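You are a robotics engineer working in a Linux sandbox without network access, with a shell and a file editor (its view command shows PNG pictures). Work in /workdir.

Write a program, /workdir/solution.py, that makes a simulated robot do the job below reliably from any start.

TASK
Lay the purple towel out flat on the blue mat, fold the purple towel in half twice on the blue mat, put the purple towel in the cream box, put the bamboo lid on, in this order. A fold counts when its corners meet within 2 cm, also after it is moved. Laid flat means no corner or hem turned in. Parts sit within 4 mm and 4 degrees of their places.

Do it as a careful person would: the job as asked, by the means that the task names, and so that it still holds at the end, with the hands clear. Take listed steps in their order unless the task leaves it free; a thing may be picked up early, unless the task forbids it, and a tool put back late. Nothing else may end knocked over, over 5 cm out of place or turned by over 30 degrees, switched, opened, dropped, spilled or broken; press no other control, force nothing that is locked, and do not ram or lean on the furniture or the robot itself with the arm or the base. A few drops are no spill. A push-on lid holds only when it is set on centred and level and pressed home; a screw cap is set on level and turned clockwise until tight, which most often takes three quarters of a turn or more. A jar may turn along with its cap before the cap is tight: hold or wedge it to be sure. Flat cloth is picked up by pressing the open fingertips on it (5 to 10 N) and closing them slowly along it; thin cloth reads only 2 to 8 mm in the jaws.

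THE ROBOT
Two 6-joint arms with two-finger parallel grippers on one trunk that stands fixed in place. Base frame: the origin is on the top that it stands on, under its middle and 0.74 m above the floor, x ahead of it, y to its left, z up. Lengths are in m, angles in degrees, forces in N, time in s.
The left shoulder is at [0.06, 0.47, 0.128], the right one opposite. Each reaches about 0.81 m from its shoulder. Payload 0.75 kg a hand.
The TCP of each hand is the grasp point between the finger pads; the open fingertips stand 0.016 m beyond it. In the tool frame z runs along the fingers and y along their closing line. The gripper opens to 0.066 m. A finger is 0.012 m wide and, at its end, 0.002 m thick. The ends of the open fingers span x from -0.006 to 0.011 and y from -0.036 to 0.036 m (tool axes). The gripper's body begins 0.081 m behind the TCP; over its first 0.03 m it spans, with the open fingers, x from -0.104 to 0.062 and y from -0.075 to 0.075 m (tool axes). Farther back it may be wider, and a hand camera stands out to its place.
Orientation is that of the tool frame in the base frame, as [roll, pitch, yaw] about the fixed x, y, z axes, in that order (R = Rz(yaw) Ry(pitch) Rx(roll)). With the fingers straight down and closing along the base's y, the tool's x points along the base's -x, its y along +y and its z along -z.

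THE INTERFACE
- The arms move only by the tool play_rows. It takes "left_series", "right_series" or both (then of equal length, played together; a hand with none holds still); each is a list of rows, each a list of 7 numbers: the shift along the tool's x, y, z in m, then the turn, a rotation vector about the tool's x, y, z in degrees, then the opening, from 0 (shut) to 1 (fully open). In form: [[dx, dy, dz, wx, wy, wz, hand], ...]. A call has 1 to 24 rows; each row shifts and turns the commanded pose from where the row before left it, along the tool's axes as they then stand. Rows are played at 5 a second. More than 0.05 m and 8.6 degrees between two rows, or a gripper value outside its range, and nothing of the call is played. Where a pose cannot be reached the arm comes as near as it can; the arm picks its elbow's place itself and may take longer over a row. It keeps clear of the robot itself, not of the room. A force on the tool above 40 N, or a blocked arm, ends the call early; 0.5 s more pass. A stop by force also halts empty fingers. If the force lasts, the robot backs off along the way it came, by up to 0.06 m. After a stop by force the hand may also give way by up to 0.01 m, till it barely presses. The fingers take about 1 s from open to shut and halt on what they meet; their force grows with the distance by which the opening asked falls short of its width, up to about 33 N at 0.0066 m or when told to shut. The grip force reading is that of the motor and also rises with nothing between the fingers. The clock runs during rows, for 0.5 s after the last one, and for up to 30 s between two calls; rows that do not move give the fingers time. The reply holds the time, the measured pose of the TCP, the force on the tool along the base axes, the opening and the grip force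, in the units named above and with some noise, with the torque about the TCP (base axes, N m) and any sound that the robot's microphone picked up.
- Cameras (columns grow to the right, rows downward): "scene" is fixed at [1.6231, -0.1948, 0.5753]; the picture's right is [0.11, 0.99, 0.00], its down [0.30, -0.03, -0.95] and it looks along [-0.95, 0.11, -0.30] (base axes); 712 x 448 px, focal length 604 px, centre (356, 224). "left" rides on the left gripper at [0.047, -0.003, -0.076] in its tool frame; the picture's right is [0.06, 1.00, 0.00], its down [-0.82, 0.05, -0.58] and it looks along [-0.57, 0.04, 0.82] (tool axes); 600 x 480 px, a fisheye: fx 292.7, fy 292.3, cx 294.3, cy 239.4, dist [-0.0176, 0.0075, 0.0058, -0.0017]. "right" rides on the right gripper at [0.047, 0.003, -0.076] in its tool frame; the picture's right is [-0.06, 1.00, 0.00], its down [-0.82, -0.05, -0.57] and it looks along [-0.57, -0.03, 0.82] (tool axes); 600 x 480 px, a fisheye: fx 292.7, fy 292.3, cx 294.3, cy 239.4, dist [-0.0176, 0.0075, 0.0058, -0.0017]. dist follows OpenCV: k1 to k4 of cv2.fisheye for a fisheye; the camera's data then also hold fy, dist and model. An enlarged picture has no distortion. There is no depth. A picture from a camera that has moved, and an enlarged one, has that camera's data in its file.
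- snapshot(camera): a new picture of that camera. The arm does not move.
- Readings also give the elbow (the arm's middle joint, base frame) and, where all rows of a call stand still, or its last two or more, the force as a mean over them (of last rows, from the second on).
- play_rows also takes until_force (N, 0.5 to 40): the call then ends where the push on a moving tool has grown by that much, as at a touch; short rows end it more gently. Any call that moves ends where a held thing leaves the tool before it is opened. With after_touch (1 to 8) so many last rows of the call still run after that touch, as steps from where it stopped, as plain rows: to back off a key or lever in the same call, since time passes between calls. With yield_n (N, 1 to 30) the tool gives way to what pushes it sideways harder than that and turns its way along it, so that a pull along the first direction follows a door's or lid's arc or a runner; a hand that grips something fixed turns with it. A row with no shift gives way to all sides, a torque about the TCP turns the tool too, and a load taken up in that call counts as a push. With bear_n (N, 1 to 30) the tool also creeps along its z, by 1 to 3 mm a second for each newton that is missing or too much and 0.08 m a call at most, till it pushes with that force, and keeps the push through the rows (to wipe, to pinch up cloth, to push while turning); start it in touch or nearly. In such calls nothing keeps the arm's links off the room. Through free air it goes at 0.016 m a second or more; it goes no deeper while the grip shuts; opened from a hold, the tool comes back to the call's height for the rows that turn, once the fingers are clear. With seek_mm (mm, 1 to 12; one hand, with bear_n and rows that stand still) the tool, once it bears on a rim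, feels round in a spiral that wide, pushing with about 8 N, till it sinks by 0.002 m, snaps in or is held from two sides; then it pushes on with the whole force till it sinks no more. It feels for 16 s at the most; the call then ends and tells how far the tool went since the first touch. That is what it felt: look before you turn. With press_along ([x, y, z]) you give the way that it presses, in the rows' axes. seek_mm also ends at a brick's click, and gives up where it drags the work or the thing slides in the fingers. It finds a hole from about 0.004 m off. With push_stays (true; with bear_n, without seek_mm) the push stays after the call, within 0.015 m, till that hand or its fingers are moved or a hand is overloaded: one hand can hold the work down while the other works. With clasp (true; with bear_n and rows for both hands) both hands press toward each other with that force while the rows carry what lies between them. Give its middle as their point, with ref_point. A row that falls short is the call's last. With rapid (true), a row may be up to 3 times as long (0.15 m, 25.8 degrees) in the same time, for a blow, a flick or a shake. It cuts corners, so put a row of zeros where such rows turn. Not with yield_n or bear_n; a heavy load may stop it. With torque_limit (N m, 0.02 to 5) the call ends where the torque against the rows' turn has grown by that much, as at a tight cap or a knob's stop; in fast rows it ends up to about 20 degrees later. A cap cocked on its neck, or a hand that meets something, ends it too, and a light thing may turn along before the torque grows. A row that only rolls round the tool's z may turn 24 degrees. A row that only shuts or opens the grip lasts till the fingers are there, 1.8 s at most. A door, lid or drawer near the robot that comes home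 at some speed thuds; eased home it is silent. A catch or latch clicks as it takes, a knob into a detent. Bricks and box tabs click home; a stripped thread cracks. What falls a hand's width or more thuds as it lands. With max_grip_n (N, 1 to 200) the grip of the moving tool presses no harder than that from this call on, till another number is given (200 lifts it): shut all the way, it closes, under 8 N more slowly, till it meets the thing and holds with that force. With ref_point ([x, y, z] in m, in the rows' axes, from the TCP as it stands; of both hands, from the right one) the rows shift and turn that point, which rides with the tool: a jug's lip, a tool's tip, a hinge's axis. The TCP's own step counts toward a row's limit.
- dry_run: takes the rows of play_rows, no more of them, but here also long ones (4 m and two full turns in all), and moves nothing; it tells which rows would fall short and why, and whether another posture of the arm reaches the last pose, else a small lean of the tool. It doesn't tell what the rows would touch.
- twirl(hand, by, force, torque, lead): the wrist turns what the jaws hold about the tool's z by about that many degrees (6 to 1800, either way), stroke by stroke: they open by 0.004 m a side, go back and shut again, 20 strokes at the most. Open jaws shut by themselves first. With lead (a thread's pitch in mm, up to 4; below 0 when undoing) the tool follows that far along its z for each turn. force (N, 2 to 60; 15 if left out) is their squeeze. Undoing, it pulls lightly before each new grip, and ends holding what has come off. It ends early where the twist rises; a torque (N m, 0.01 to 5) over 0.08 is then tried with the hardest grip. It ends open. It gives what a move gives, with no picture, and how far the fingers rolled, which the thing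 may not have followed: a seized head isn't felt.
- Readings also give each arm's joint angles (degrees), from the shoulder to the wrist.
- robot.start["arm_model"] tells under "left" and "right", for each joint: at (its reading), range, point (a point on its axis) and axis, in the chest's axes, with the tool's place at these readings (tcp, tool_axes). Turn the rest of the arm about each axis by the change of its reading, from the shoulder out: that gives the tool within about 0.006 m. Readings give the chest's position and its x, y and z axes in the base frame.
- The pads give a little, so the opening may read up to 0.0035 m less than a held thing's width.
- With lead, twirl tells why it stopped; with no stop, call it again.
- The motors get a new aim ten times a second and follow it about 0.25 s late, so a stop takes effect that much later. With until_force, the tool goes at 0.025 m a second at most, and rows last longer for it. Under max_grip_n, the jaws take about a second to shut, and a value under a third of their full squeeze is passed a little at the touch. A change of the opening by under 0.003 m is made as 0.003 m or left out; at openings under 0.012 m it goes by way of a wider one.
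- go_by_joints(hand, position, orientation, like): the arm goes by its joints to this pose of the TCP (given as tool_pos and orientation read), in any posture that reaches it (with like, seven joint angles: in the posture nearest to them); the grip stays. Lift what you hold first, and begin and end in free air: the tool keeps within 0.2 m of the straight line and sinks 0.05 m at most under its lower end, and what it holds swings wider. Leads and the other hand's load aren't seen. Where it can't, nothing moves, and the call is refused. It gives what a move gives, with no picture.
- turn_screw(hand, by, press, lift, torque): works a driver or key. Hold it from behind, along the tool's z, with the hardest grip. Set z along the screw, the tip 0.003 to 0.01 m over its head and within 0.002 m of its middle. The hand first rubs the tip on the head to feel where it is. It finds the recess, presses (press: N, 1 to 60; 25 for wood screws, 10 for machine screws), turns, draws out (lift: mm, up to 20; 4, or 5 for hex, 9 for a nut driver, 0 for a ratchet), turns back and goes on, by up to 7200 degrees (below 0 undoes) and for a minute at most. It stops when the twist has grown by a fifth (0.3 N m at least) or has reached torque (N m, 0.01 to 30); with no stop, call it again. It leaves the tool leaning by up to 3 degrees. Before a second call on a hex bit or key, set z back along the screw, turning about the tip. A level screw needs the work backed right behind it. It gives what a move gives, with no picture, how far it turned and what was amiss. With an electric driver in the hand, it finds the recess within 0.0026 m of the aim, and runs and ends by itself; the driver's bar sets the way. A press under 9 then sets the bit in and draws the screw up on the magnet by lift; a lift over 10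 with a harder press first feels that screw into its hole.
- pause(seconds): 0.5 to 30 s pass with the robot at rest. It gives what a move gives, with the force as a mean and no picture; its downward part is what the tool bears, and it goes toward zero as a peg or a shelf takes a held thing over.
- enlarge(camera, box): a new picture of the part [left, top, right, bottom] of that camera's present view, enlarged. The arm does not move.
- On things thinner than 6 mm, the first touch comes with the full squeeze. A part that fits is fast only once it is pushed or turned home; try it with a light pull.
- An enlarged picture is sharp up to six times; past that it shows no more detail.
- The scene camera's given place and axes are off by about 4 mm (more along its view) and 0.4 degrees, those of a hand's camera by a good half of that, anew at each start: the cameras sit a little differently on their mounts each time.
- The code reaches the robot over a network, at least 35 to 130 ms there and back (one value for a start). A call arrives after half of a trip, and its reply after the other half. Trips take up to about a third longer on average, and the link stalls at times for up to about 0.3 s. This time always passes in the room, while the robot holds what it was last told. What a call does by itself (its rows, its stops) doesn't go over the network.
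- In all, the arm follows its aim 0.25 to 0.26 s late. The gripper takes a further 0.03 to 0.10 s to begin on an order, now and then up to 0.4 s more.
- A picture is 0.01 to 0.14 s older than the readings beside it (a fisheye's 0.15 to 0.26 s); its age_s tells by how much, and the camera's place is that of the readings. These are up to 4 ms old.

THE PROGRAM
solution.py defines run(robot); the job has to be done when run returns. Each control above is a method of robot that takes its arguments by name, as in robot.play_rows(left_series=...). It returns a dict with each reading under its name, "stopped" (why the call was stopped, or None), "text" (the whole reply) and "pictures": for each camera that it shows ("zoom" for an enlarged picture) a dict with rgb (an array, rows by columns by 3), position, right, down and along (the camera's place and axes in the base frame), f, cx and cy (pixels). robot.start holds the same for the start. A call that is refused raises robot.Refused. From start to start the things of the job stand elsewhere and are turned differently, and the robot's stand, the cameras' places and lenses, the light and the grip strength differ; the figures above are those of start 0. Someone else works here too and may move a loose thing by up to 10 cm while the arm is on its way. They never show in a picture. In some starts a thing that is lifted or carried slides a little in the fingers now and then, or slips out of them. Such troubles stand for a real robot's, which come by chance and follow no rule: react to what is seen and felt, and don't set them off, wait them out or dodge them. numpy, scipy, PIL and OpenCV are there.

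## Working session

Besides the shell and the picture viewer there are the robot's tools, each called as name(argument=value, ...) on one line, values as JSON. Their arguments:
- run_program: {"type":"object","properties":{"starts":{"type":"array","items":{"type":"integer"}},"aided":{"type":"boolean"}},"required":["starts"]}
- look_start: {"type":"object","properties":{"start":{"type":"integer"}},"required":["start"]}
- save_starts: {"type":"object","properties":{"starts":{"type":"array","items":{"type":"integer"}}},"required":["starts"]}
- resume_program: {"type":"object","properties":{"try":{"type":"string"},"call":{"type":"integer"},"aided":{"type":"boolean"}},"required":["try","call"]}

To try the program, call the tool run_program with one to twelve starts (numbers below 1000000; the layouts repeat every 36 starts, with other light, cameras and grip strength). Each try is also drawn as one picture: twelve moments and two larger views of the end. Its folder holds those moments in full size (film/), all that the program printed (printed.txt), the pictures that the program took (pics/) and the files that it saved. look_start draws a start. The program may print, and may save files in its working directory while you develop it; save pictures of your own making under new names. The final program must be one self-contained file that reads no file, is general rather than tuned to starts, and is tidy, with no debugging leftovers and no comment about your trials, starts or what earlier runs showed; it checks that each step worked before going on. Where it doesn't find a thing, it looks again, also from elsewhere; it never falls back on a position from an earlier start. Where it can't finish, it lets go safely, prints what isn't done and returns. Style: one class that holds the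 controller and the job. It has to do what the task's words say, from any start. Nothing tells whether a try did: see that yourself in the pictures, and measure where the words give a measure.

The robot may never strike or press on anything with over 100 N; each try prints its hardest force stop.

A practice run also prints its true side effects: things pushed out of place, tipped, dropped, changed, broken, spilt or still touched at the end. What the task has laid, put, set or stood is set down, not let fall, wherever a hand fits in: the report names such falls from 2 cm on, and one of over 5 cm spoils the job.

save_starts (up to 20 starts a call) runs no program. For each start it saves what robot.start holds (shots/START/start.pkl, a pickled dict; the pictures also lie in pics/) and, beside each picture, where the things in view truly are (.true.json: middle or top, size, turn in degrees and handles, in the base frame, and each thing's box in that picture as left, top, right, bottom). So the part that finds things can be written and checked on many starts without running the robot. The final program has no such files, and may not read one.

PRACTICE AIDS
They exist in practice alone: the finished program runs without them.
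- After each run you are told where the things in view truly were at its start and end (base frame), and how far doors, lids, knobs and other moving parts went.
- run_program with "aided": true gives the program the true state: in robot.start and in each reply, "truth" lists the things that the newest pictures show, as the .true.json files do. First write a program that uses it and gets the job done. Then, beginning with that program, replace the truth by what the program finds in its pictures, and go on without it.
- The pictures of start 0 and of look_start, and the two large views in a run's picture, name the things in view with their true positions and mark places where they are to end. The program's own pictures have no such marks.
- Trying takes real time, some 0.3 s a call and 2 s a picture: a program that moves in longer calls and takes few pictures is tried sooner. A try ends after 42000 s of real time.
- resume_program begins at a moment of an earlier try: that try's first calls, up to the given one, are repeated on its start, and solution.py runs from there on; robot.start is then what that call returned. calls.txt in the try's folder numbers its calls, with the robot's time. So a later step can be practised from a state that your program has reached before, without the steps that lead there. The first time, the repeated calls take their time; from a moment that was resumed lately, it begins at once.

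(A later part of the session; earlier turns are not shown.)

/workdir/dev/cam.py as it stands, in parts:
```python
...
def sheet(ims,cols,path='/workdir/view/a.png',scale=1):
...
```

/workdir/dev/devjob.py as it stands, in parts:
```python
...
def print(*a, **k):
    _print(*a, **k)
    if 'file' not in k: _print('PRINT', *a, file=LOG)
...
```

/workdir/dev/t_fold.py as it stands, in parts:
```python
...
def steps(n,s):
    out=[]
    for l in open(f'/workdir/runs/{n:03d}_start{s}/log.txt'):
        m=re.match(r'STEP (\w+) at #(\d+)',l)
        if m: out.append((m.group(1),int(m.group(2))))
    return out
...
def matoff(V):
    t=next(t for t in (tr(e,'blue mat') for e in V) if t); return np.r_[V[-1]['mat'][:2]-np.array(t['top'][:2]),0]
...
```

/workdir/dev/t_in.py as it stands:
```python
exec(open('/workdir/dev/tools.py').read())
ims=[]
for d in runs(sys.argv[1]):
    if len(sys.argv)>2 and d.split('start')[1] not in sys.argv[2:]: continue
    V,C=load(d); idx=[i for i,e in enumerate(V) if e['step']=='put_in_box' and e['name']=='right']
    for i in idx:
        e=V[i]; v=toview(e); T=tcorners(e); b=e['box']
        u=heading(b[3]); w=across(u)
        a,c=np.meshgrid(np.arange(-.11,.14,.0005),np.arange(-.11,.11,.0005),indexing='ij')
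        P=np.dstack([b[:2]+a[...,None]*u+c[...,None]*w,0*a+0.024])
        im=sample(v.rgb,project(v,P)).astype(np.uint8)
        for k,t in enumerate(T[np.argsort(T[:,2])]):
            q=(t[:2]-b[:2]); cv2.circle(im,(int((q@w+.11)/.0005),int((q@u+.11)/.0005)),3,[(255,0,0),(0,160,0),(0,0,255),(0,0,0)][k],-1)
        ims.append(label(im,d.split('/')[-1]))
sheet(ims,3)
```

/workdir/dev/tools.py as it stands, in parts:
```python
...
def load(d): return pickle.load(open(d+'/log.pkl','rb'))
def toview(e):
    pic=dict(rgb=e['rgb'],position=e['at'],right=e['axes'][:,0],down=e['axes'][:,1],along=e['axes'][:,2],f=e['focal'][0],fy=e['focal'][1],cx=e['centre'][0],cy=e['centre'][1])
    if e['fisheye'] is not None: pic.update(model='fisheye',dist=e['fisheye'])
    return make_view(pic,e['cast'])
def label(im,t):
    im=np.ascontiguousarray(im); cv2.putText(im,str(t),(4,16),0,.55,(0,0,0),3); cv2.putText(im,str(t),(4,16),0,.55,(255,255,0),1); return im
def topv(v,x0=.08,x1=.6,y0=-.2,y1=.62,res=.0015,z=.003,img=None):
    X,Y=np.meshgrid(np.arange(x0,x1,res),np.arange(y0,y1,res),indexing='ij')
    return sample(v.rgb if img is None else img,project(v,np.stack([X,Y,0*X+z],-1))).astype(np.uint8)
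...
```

```bash
cd /workdir/dev; python t_pb.py 53; python t_in.py 53
```

```text
-- 53 37 152
153 o65.7 tilt 19 tip[26 -257 73] corners[[11 -195 3] [3 -193 9] [-2 -195 14] [4 -195 27]] mid[96 -269 12] F[4.8, 9.1, -0.7]
156 o65.7 tilt 20 tip[27 -258 39] corners[[11 -195 3] [3 -193 9] [-2 -195 14] [4 -195 27]] mid[96 -269 12] F[-0.3, 0.7, 2.9]
157 o65.7 tilt 19 tip[24 -258 24] corners[[11 -195 3] [3 -193 9] [-2 -195 14] [4 -195 27]] mid[96 -269 12] F[-0.5, 0.2, 3.1]
158 o65.7 tilt 19 tip[24 -258 12] corners[[11 -195 3] [3 -193 9] [-2 -195 14] [4 -195 27]] mid[96 -269 12] F[-0.1, 1.5, 3.1]
159 o66.0 tilt 19 tip[24 -258 12] corners[[11 -195 3] [3 -193 9] [-2 -195 14] [4 -195 27]] mid[96 -269 12] F[-2.0, -4.5, 12.8]
160 o11.2 tilt 28 tip[54 -264 11] corners[[20 -212 3] [15 -214 7] [12 -218 12] [28 -204 50]] mid[105 -270 13] F[-2.0, -5.8, 6.8]
161 o10.3 tilt 20 tip[57 -257 45] corners[[26 -202 41] [21 -204 46] [19 -206 51] [36 -196 83]] mid[103 -265 25] F[-3.1, -8.8, 0.4]
162 o10.0 tilt 51 tip[134 -261 230] corners[[111 -206 205] [105 -207 208] [101 -208 213] [105 -192 246]] mid[144 -269 172] F[3.1, 5.9, -2.0]
163 o9.5 tilt 20 tip[81 3 186] corners[[43 49 170] [45 52 176] [52 59 184] [76 72 223]] mid[83 1 126] F[1.7, 3.3, 1.7]
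166 o9.5 tilt 21 tip[17 11 102] corners[[-24 57 88] [-22 61 94] [-13 67 101] [8 80 139]] mid[36 9 55] F[-6.5, -3.7, -0.9]
169 o9.6 tilt 20 tip[-37 6 31] corners[[-84 44 26] [-81 51 30] [-73 61 39] [-40 72 74]] mid[6 5 23] F[0.9, 1.2, 2.4]
170 o65.8 tilt 11 tip[-55 4 15] corners[[-101 60 8] [-87 67 13] [-87 66 19] [-82 67 33]] mid[2 4 19] F[7.1, 5.8, -1.5]
171 o66.0 tilt 2 tip[-61 9 88] corners[[-103 64 8] [-90 69 13] [-91 68 19] [-86 70 29]] mid[1 4 19] F[1.0, -0.8, -4.2]
-- 53 39 282
283 o66.0 tilt 19 tip[-75 -275 75] corners[[-94 -214 3] [-102 -210 10] [-103 -212 16] [-93 -221 30]] mid[-4 -281 12] F[5.7, 8.0, -0.9]
286 o66.0 tilt 20 tip[-76 -274 37] corners[[-94 -214 3] [-102 -210 10] [-103 -212 16] [-93 -221 30]] mid[-4 -281 12] F[0.5, 1.1, 3.4]
287 o66.0 tilt 18 tip[-79 -272 20] corners[[-94 -214 3] [-102 -210 10] [-103 -212 16] [-93 -221 30]] mid[-4 -281 12] F[-4.9, -6.0, 0.6]
288 o66.0 tilt 19 tip[-76 -276 24] corners[[-94 -214 3] [-102 -210 10] [-103 -212 16] [-93 -221 30]] mid[-4 -281 12] F[-3.2, -6.5, -0.2]
289 o66.0 tilt 20 tip[-71 -279 19] corners[[-94 -214 3] [-103 -210 10] [-103 -212 16] [-93 -221 31]] mid[-4 -281 12] F[1.7, 1.9, 3.4]
290 o65.7 tilt 20 tip[-68 -280 14] corners[[-95 -215 3] [-104 -213 10] [-103 -212 16] [-93 -220 31]] mid[-4 -281 12] F[-1.0, -4.6, 12.2]
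291 o12.7 tilt 28 tip[-39 -278 11] corners[[-77 -233 5] [-85 -237 8] [-83 -229 16] [-58 -221 59]] mid[6 -282 14] F[-4.1, -9.3, 6.8]
292 o12.1 tilt 20 tip[-44 -270 36] corners[[-78 -221 33] [-87 -222 36] [-82 -216 45] [-57 -213 88]] mid[-1 -277 24] F[0.2, -0.6, -5.5]
293 o11.8 tilt 32 tip[31 -274 245] corners[[1 -225 229] [-8 -225 230] [-5 -219 239] [11 -211 282]] mid[37 -282 195] F[1.0, -0.2, -4.0]
294 o11.8 tilt 20 tip[78 3 188] corners[[51 55 179] [41 54 181] [45 59 191] [74 68 232]] mid[79 0 136] F[0.6, 1.8, 2.4]
297 o11.8 tilt 22 tip[19 7 98] corners[[-9 58 91] [-19 56 92] [-17 62 102] [18 68 148]] mid[35 3 58] F[-7.0, -3.3, -2.1]
300 o11.8 tilt 20 tip[-40 6 30] corners[[-69 56 25] [-79 54 27] [-75 60 37] [-28 57 89]] mid[-2 1 24] F[2.3, 1.0, 5.3]
301 o66.0 tilt 11 tip[-57 7 19] corners[[-87 67 18] [-98 70 22] [-93 70 30] [-86 60 50]] mid[-6 1 20] F[8.0, 3.3, -1.3]
302 o66.0 tilt 2 tip[-57 9 85] corners[[-107 65 8] [-115 67 17] [-100 72 19] [-91 68 29]] mid[-8 0 17] F[-0.2, -1.9, -5.3]
```

View /workdir/view/a.png

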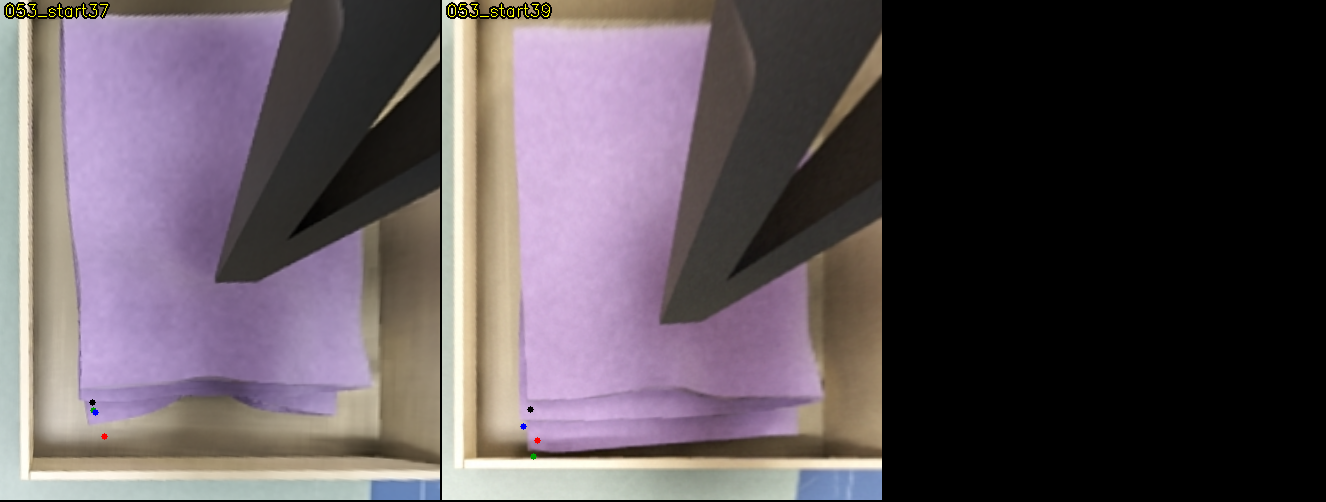

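```bash
cd /workdir; cat dev/x_stack.py; cat dev/x_stack_body.py; python - <<'E'
import pickle
V,C=pickle.load(open('/workdir/runs/053_start37/log.pkl','rb'))
for i in (147,158,159,170):
    print(i,[t for t in C[i][2].get('truth') or [] if t['name']=='purple towel'])
E
ls runs/053_start37 runs/053_start37/film; sed -n 1,30p runs/053_start37/printed.txt
```

```text
import json
def experiment(j):
    k = int(open('/workdir/dev/k.txt').read()); open('/workdir/dev/k.txt', 'w').write(str(k + 1))
    P = json.load(open('/workdir/dev/variants.json')); P = P['base'] | P['list'][k]
    f = sorted(__import__('glob').glob(f'/workdir/runs/{P["run"][str(START)]:03d}_start{START}/states/*_put_in_box.pkl'))[0]
    st, a = pickle.load(open(f, 'rb')); vars(j).update(st); j.mat_doubt = np.zeros((6, 6)); towel = a[0]
    def report(name, look=True):
        if look: j.look('right', False)
        c = np.array(j.robot.known['purple towel']['own_corners'])
        say('RESULT', k, name, 'o', round(j.reading['right_opening'] * 1000, 1), 'tip', r3(j.pose('right')[:3] * 1000, 0), str((c * 1000).round().astype(int).tolist()).replace(', ', ' '))
        return c
    exec(open('/workdir/dev/x_stack_body.py').read(), globals() | locals())
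near_right, near_left, far_left, far_right = quad = quad_of(towel)[0]
inward = unit(near_left + far_left - near_right - far_right)
H = P['hand']
if H == 'left': inward, near_right, far_right = -inward, near_left, far_left
yaw = wrap(bearing(inward) - 90, 180)
Z = []; ORD = []
def YAW(way): return wrap(bearing(way) - 90) if H == 'right' else wrap(bearing(way) - 90, 180)
def report(name, look=False):
    if look: j.look(H, False)
    c = np.array(j.robot.known['purple towel']['own_corners'])
    if not ORD: ORD.extend(np.argsort(c[:, 2]))
    c = c[ORD]; f = lambda a: str((a * 1000).round().astype(int).tolist()).replace(', ', ' ')
    say('RESULT', k, name, 'o', round(j.reading[H + '_opening'] * 1000, 1), 'tip', f(j.pose(H)[:3]), 'bottom', f(c[0]), 'rel', f(c[1:] - c[0]))
    return c
def zoom(name, cam=H):
    report(name)
    if P['pics']:
        j.reading = j.robot.pause(seconds=0.5); j.just_moved = False
        if cam == 'scene':
            q = project(SC, np.array([*j.pose(H)[:2] + 0.06 * inward, max(j.pose(H)[2] - 0.09, 0.05)])); box = [int(q[0] - 75), int(q[1] - 60), int(q[0] + 75), int(q[1] + 60)]
        else: box = [110, 20, 490, 324]
        Z.append((f"{k} {name} o{j.reading[H + '_opening']*1000:.0f}", j.robot.enlarge(camera=cam, box=box)['pictures']['zoom']['rgb']))
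        pickle.dump(Z, open('zoom.pkl', 'wb'))

def at(inner, z, t, w, inward=inward):
    """pose with the inner fingertip at this place"""
    return np.array([*(inner - w / 2 * np.cos(np.radians(t)) * inward), z - w / 2 * np.sin(np.radians(t)), YAW(inward), *(t * inward)])
w0, t0 = P['w'], P['t']
inner = near_right + P['inset'] * unit(far_right - near_right) + (w0 * np.cos(np.radians(t0)) - P['out']) * inward
g = w0 / FULL_OPENING
j.travel({H: at(inner, 0.08, t0, w0)}, g)
near = outline_of([j.look(H)], 0.018); sh = shift_between(towel, near, inner - 0.05 * inward); say('shift', sh); inner = inner + (sh @ inward) * inward
j.settle({H: at(inner, 0.036, t0, w0)}, 0.003)
j.move({H: [at(inner, 0.022, t0, w0)]})
j.play({H: [[*j.pose(H), g]] * 4}, bear_n=P['f'])
report('pressed')
now = j.pose(H); z0 = now[2] + w0 / 2 * np.sin(np.radians(t0)); inner0 = now[:2] + w0 / 2 * np.cos(np.radians(t0)) * inward
rows = []
for w in np.arange(w0, 0.0119, -P['dw'])[1:]:
    t = min(np.degrees(np.arcsin(min(1, w0 * np.sin(np.radians(t0)) / w))), P['t2'])
    s = (w0 - w) / (w0 - 0.012)
    rows.append([*at(inner0 + s * P['slide'] * inward, z0 - P['deep'] + s * P['rise'], t, w), w / FULL_OPENING])
rows.append([*rows[-1][:6], 0])
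opt = dict(bear_n=P['f']) if P['bear'] else {}
j.play({H: rows}, **opt); zoom('pinched')
j.holding.add(H)
spot = j.pose(H)[:2]; tl = P['carry']
def held(p, z, way, tl): return swung(H, posture(H, p, z, YAW(way)), way * tl)
j.move({H: [held(spot + a * inward, z, inward, tl) for a, z in ((0.0, 0.04), (0.02, 0.08), (0.07, 0.16), (0.07, 0.25))]}, grip=0)
report('lifted')
if P['place'] and j.reading[H + '_opening'] > 0.007:
    way, mid = (-heading(j.box[3]), j.box[:2]) if H == 'right' else (inward, quad.mean(0))
    lat = (0.071 - P['inset']) * 0.55
    for part in [P['stages']]:
        j.move({H: [held(mid + lat * across(way) + a * way, z, way, tl) for a, z in part]}, step=P['step']); report('stage')
    zoom('low')
    j.holding.clear()
    now = j.pose(H); say('RESULT pose', r3(now)); out = axes_of(now)[:, 1]; out = out * -np.sign(out[:2] @ way)
    j.play({H: [[*(now + [*(w - 0.012) / 2 * out * P['follow'], 0, 0, 0]), w / FULL_OPENING] for w in np.linspace(0.012, P['open'], 7)[1:]]})
    zoom('open')
    j.move({H: [j.pose(H) + [*P['back'] * way, 0.06, 0, 0, 0]]})
    zoom('up')
    c = report('end')
    loc = (c[:, :2] - mid) @ turn(bearing(way))[:2, :2]
    say('FINAL', k, 'spread', round(1000 * np.linalg.norm(loc[:, None] - loc, axis=-1).max()), 'top', j.robot.known['purple towel']['top_z'], json.load(open('/workdir/dev/variants.json'))['list'][k])
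147 [{'name': 'purple towel', 'centre': [0.269, 0.096, 0.012], 'corners': [[0.34, -0.001, 0.027], [0.349, 0.193, 0.017], [0.201, 0.201, 0.018], [0.195, -0.002, 0.014]], 'top_z': 0.03, 'own_corners': [[0.193, 0.003, 0.009], [0.195, -0.002, 0.014], [0.195, 0.004, 0.027], [0.195, 0.011, 0.003]], 'lies_open': 0.26}]
158 [{'name': 'purple towel', 'centre': [0.269, 0.096, 0.012], 'corners': [[0.34, -0.001, 0.027], [0.349, 0.193, 0.017], [0.201, 0.201, 0.018], [0.195, -0.002, 0.014]], 'top_z': 0.03, 'own_corners': [[0.193, 0.003, 0.009], [0.195, -0.002, 0.014], [0.195, 0.004, 0.027], [0.195, 0.011, 0.003]], 'lies_open': 0.26}]
159 [{'name': 'purple towel', 'centre': [0.27, 0.105, 0.013], 'corners': [[0.331, 0.008, 0.03], [0.35, 0.197, 0.014], [0.201, 0.205, 0.016], [0.214, 0.015, 0.007]], 'top_z': 0.054, 'own_corners': [[0.214, 0.015, 0.007], [0.218, 0.012, 0.012], [0.204, 0.028, 0.05], [0.212, 0.02, 0.003]], 'lies_open': 0.24}]
170 [{'name': 'purple towel', 'centre': [0.337, -0.18, 0.019], 'corners': [[0.247, -0.26, 0.028], [0.443, -0.236, 0.008], [0.433, -0.105, 0.01], [0.238, -0.111, 0.015]], 'top_z': 0.043, 'own_corners': [[0.43, -0.242, 0.013], [0.431, -0.241, 0.019], [0.426, -0.243, 0.029], [0.443, -0.236, 0.008]], 'lies_open': 0.25}]
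runs/053_start37:
calls.txt
film
film.png
log.pkl
log.txt
notes.pkl
pics
printed.txt
solution.py
states

runs/053_start37/film:
00_0s.png
01_38s.png
02_67s.png
03_106s.png
04_167s.png
05_225s.png
06_284s.png
07_338s.png
08_395s.png
09_427s.png
10_462s.png
11_521s.png
Trying again: the folds came apart in the box.
Traceback (most recent call last):
  File "solution.py", line 732, in move
    self.play({hand: path[:24] for hand, path in paths.items()})
    ~~~~~~~~~^^^^^^^^^^^^^^^^^^^^^^^^^^^^^^^^^^^^^^^^^^^^^^^^^^^
  File "solution.py", line 703, in play
    self.reading, self.just_moved = self.robot.play_rows(**series, **options), True
                                    ~~~~~~~~~~~~~~~~~~~~^^^^^^^^^^^^^^^^^^^^^
  File "solution.py", line 1377, in f
    if s.t > CAP: raise KeyboardInterrupt('cap')
                  ^^^^^^^^^^^^^^^^^^^^^^^^^^^^^^
KeyboardInterrupt: cap
```

```bash
cd /workdir; for d in runs/0{1,2,3,4}*; do if grep -qE "^(FINAL|VARIANT)" $d/log.txt 2>/dev/null; then echo "$d $(grep -E '^(FINAL|VARIANT)' $d/log.txt | cut -c1-260)"; fi; done; ls runs | head -60 | tr '\n' ' '
```

```text
runs/019_start33 FINAL 0 {'w': 0.046, 't': 20, 'inset': 0.07, 'out': 0.006} [[-103 135 3] [-68 60 8] [-70 61 34] [-111 162 6]] spread 110 top 0.069
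runs/020_start33 FINAL 0 {'t': 21} [[-65 72 8] [-73 69 13] [-67 74 20] [10 77 8]] spread 83 top 0.05
runs/021_start33 FINAL 1 {'t': 21, 'out': 0.028} [[-107 132 3] [-54 62 39] [-58 53 51] [-120 154 5]] spread 119 top 0.069
runs/022_start33 FINAL 2 {'w': 0.05, 't': 30, 'out': 0.008} [[-54 69 8] [-72 59 8] [-66 64 19] [44 -60 8]] spread 166 top 0.061
runs/023_start33 FINAL 3 {'t': 21, 'inset': 0.11} [[-66 70 8] [-65 79 12] [-60 84 18] [-117 -22 10]] spread 120 top 0.047
runs/025_start33 FINAL 0 {} [[-78 -61 22] [-101 -54 15] [-113 -41 8] [-58 -69 24]] spread 62 top 0.051
runs/026_start33 FINAL 1 {'hand': 'left', 'inset': 0.071, 'w': 0.05, 't': 23, 'out': 0.006, 'open': 0.04, 't3': 20, 'stages': [[0.1, 0.25], [0.1, 0.2], [0.07, 0.16], [0.0, 0.09], [-0.04, 0.04], [-0.065, 0.022]]} [[78 -64 7] [90 -68 4] [80 -90 10] [69 -58 3]] spread 33 top 0.05
runs/027_start33 FINAL 0 spread 59 top 0.044 {}
runs/028_start33 FINAL 1 spread 42 top 0.047 {'inset': 0.045}
runs/029_start33 FINAL 2 spread 70 top 0.048 {'inset': 0.1}
runs/031_start33 FINAL 0 spread 56 top 0.047 {}
runs/032_start33 FINAL 1 spread 44 top 0.044 {'w': 0.066, 't': 16, 'open': 0.055, 'stages': [[0.1, 0.25], [0.1, 0.19], [0.07, 0.15], [0.005, 0.085], [-0.03, 0.04], [-0.047, 0.02]]}
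runs/033_start33 FINAL 2 spread 26 top 0.045 {'inset': 0.025}
runs/036_start33 FINAL 0 spread 13 top 0.049 {}
runs/037_start33 FINAL 1 spread 32 top 0.05 {'w': 0.054, 't': 21, 'inset': 0.05, 'open': 0.044, 'stages': [[0.095, 0.25], [0.095, 0.195], [0.07, 0.16], [0.012, 0.095], [-0.022, 0.04], [-0.038, 0.022]]}
runs/043_start33 VARIANT {}
runs/044_start33 VARIANT {'step': 23}
runs/045_start33 VARIANT {'step': 23, 'rf': 0}
runs/047_start8 VARIANT {}
runs/048_start8 VARIANT {'f': 0}
runs/049_start8 VARIANT {'path': [[0.04, 0.1], [0.015, 0.075], [0.004, 0.05]]}
003_start0 004_start0 004_start3 004_start5 005_start0 005_start1 005_start2 005_start3 005_start4 005_start5 005_start6 005_start9 006_start0 006_start1 006_start2 006_start3 006_start4 006_start5 007_start0 007_start1 007_start2 007_start3 008_start0 008_start1 008_start2 008_start3 008_start4 008_start5 009_start5 010_start5 011_start10 011_start11 011_start12 011_start13 011_start14 011_start15 011_start16 011_start17 012_start18 012_start19 012_start20 012_start21 013_start10 013_start13 013_start15 013_start16 013_start18 013_start21 013_start22 013_start23 014_start24 014_start25 014_start26 014_start27 014_start28 014_start29 015_start30 015_start31 015_start32 015_start33 
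```

```bash
cd /workdir/dev; cat t_seq.py; python t_seq.py 53 36 37
```

```text
exec(open('/workdir/dev/t_fold.py').read().split("if __name__")[0])
ims=[]; n=int(sys.argv[1])
for d in runs(n):
    s=int(d.split('start')[1])
    if len(sys.argv)>2 and str(s) not in sys.argv[2:]: continue
    V,C=load(d); N=[x for x in pickle.load(open(d+'/notes.pkl','rb')) if x[0]=='towel']; S=steps(n,s); off=matoff(V)
    for x in N[1:]:
        if x[4]>0: continue
        W=[e for e in V[:x[2]] if e['name']=='left'][-1]; v=toview(W)
        W2=[e for e in V[:x[2]] if e['name']=='right'][-1]
        x0,y0=.1,V[-1]['mat'][1]-.27; res=.0021
        a=topv(v,x0,x0+.48,y0,y0+.54,res); b=topv(toview(W2),x0,x0+.48,y0,y0+.54,res); h=a.shape[1]//2
        a[:,:h]=b[:,:h]
        T=tcorners(W)
        if T is not None:
            for t in T+off: cv2.circle(a,(int((t[1]-y0)/res),int((t[0]-x0)/res)),3,(255,0,0),-1)
        nx=next((m for m,c in S if c>=x[1] and m in('hang_by_tip','lay_out','shake_out','fold_across')),'')
        ims.append(label(a,f'{s} #{x[1]} >{nx[:7]}'))
sheet(ims,6)
```

View /workdir/view/a.png

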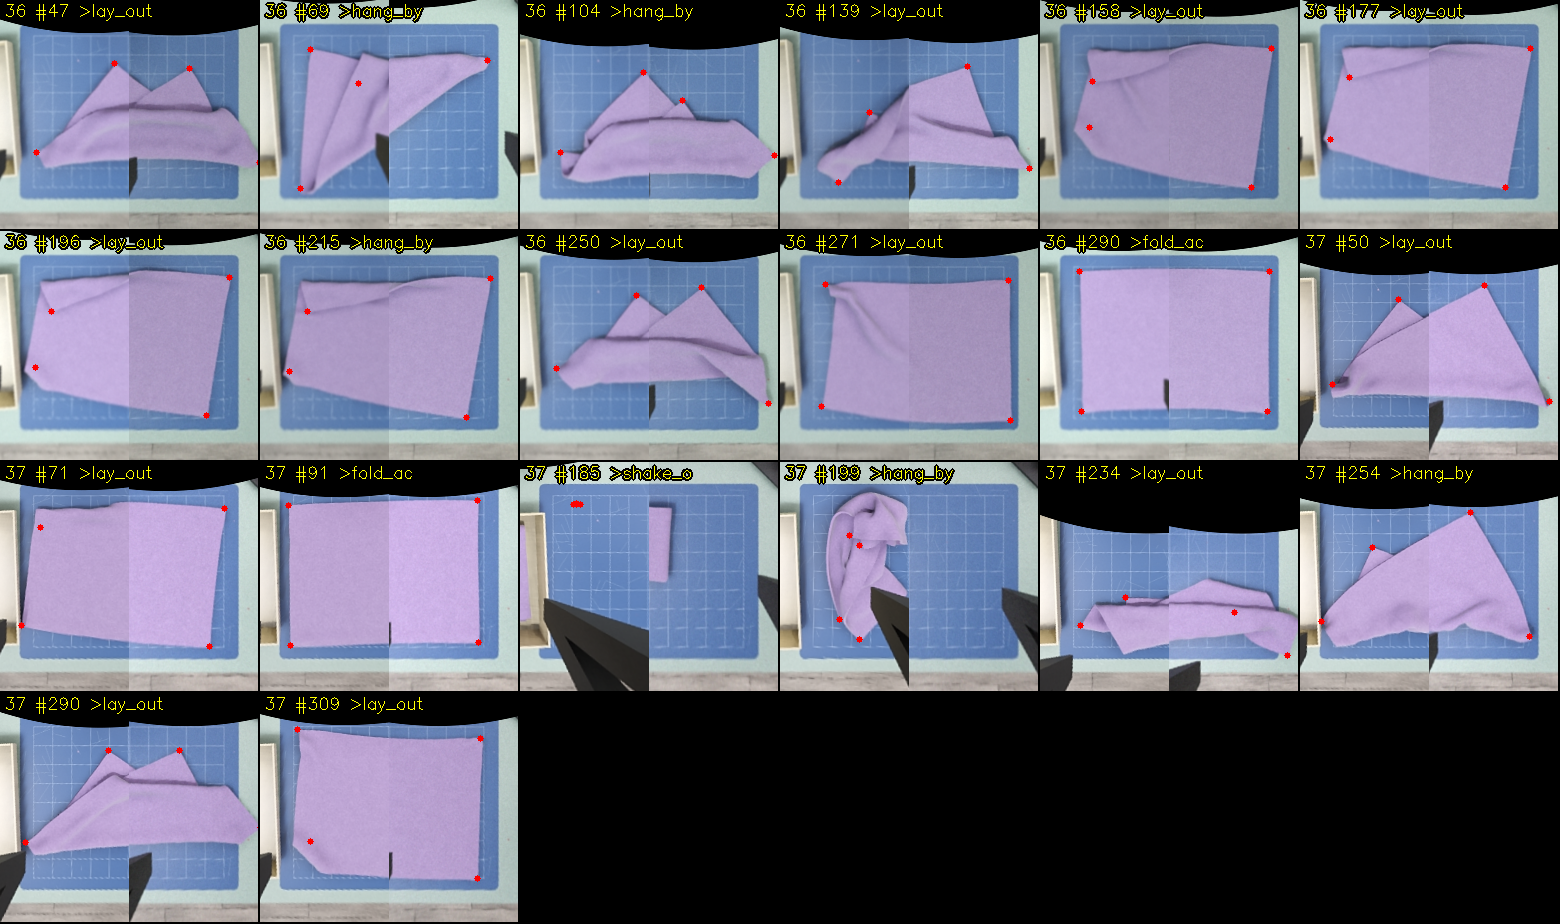

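```bash
cd /workdir/dev; python t_seq.py 53 38 39; cp ../view/a.png ../view/b.png; python t_seq.py 51
```

```text
(no output)
```

View /workdir/view/b.png

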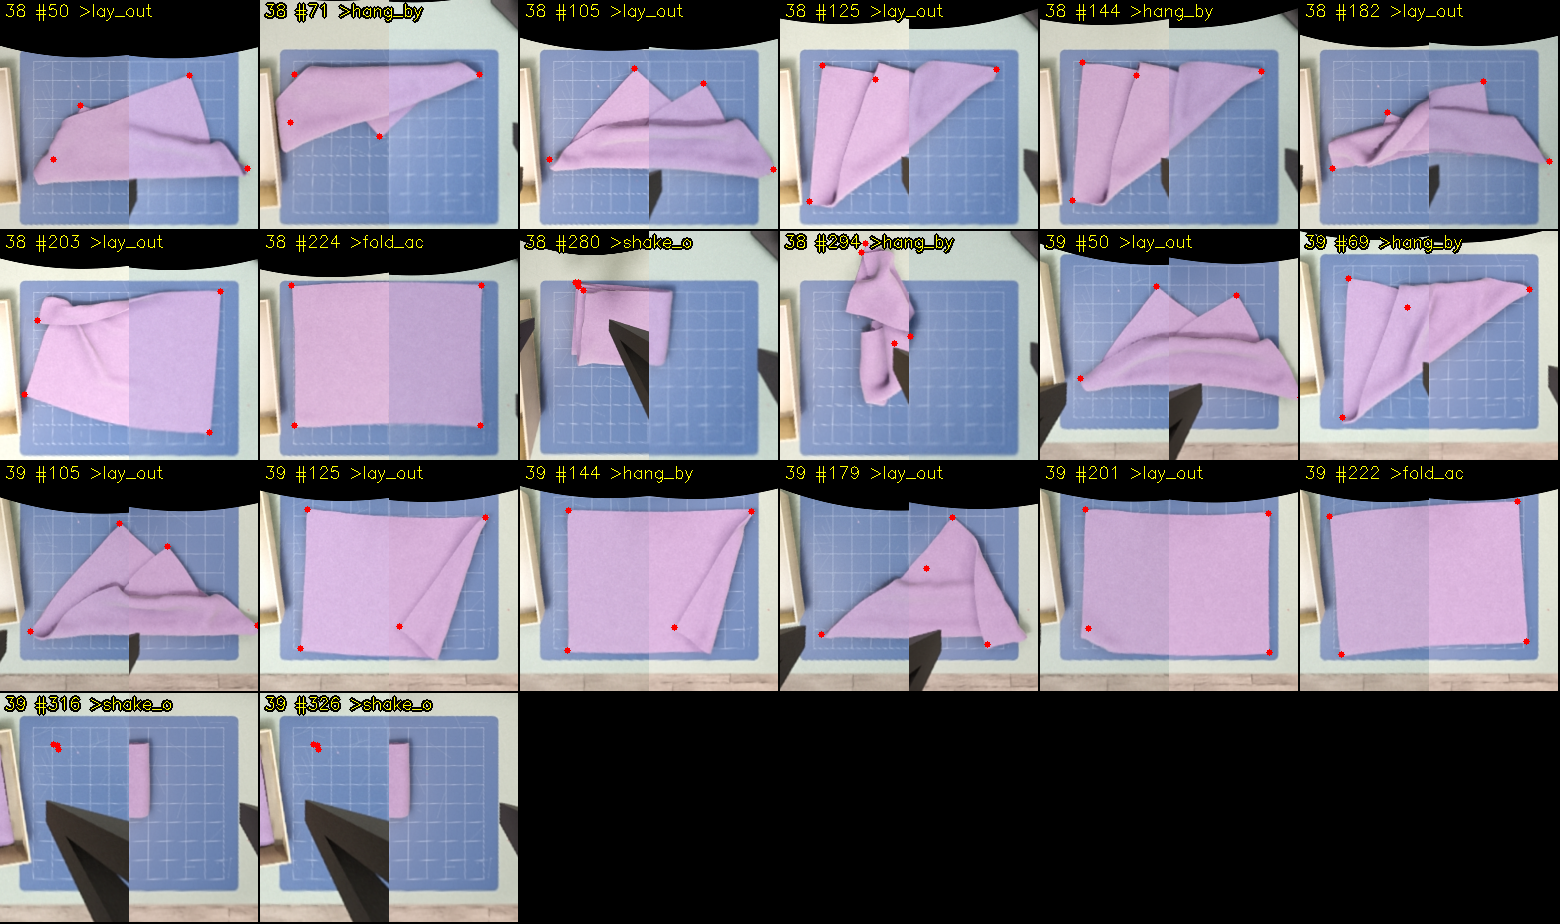

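View /workdir/view/a.png

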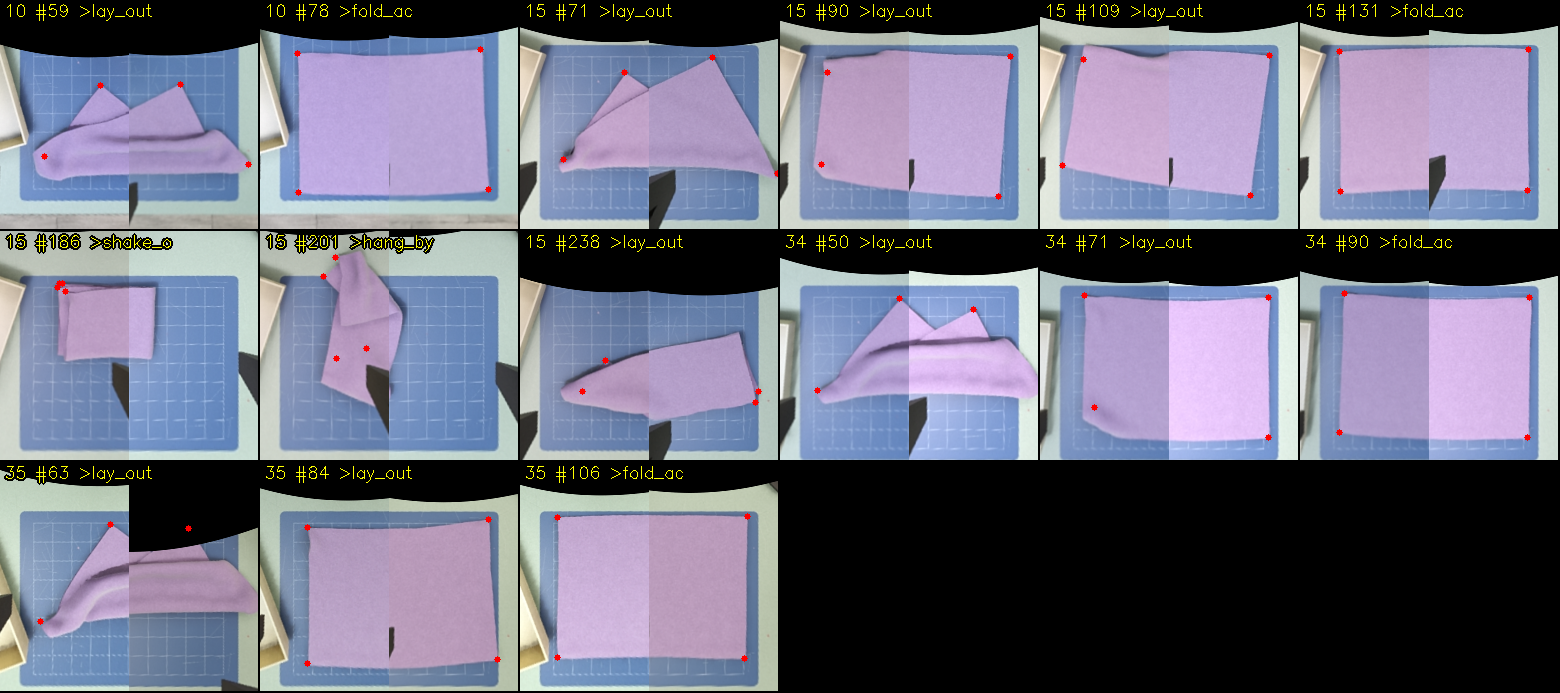

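```bash
cd /workdir/dev; cat > t_m.py <<'E'
exec(open('/workdir/dev/t_fold.py').read().split("if __name__")[0])
ims=[]; D=[]
for d in sorted(glob.glob('/workdir/runs/0*')):
    n,s=int(d.split('/')[-1][:3]),int(d.split('start')[1])
    if n<11 or not os.path.exists(d+'/notes.pkl'): continue
    try: S=steps(n,s)
    except: continue
    if not any(m=='lay_by_diagonal' for m,c in S): continue
    V,C=load(d); N=[x for x in pickle.load(open(d+'/notes.pkl','rb')) if x[0]=='towel']; off=matoff(V)
    for m,c in S:
        if m!='lay_by_diagonal': continue
        k=next((i for i,x in enumerate(N) if x[1]>c),None)
        if k is None: continue
        x=N[k]; nx=next(((m,cc) for m,cc in S if cc>=x[1] and m in('hang_by_tip','lay_out','shake_out','fold_across')),('',0))
        edge=None
        if nx[0]=='lay_out':
            a=pickle.load(open(d+f'/states/{nx[1]}_lay_out.pkl','rb'))[1]; edge=a[1:3]
        W=[e for e in V[:x[2]] if e['name']=='left'][-1]; W2=[e for e in V[:x[2]] if e['name']=='right'][-1]
        keep=lambda e:{k:v for k,v in e.items() if k!='reading'}
        D.append(dict(n=n,s=s,call=x[1],towel=x[3],edge=edge,after=N[k+1][3] if k+1<len(N) else None,views=[keep(e) for e in V[x[2]-3:x[2]] if e['step']=='survey' and e['name']!='scene'],left=keep(W),right=keep(W2),mat=V[-1]['mat'],off=off))
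pickle.dump(D,open('/workdir/dev/m.pkl','wb')); print(len(D))
E
python t_m.py
cat > t_m2.py <<'E'
exec(open('/workdir/dev/tools.py').read())
D=pickle.load(open('/workdir/dev/m.pkl','rb')); ims=[]
for r in D[int(sys.argv[1]):int(sys.argv[2])]:
    x0,y0=.13,r['mat'][1]-.25; res=.0018
    a=topv(toview(r['left']),x0,x0+.36,y0,y0+.54,res,z=.008); b=topv(toview(r['right']),x0,x0+.36,y0,y0+.54,res,z=.008); h=a.shape[1]//3
    a[:,:h]=b[:,:h]; q=lambda t:(int((t[1]-y0)/res),int((t[0]-x0)/res))
    if r['edge'] is not None:
        for t in r['edge']: cv2.circle(a,q(t),5,(255,0,0),2)
    ims.append(label(a,f"{r['n']}/{r['s']} #{r['call']} -> {r['after'].area if r['after'] else 0:.3f}"))
sheet(ims,5)
E
python t_m2.py 0 25; cp ../view/a.png ../view/b.png; python t_m2.py 25 50
```

```text
33
```

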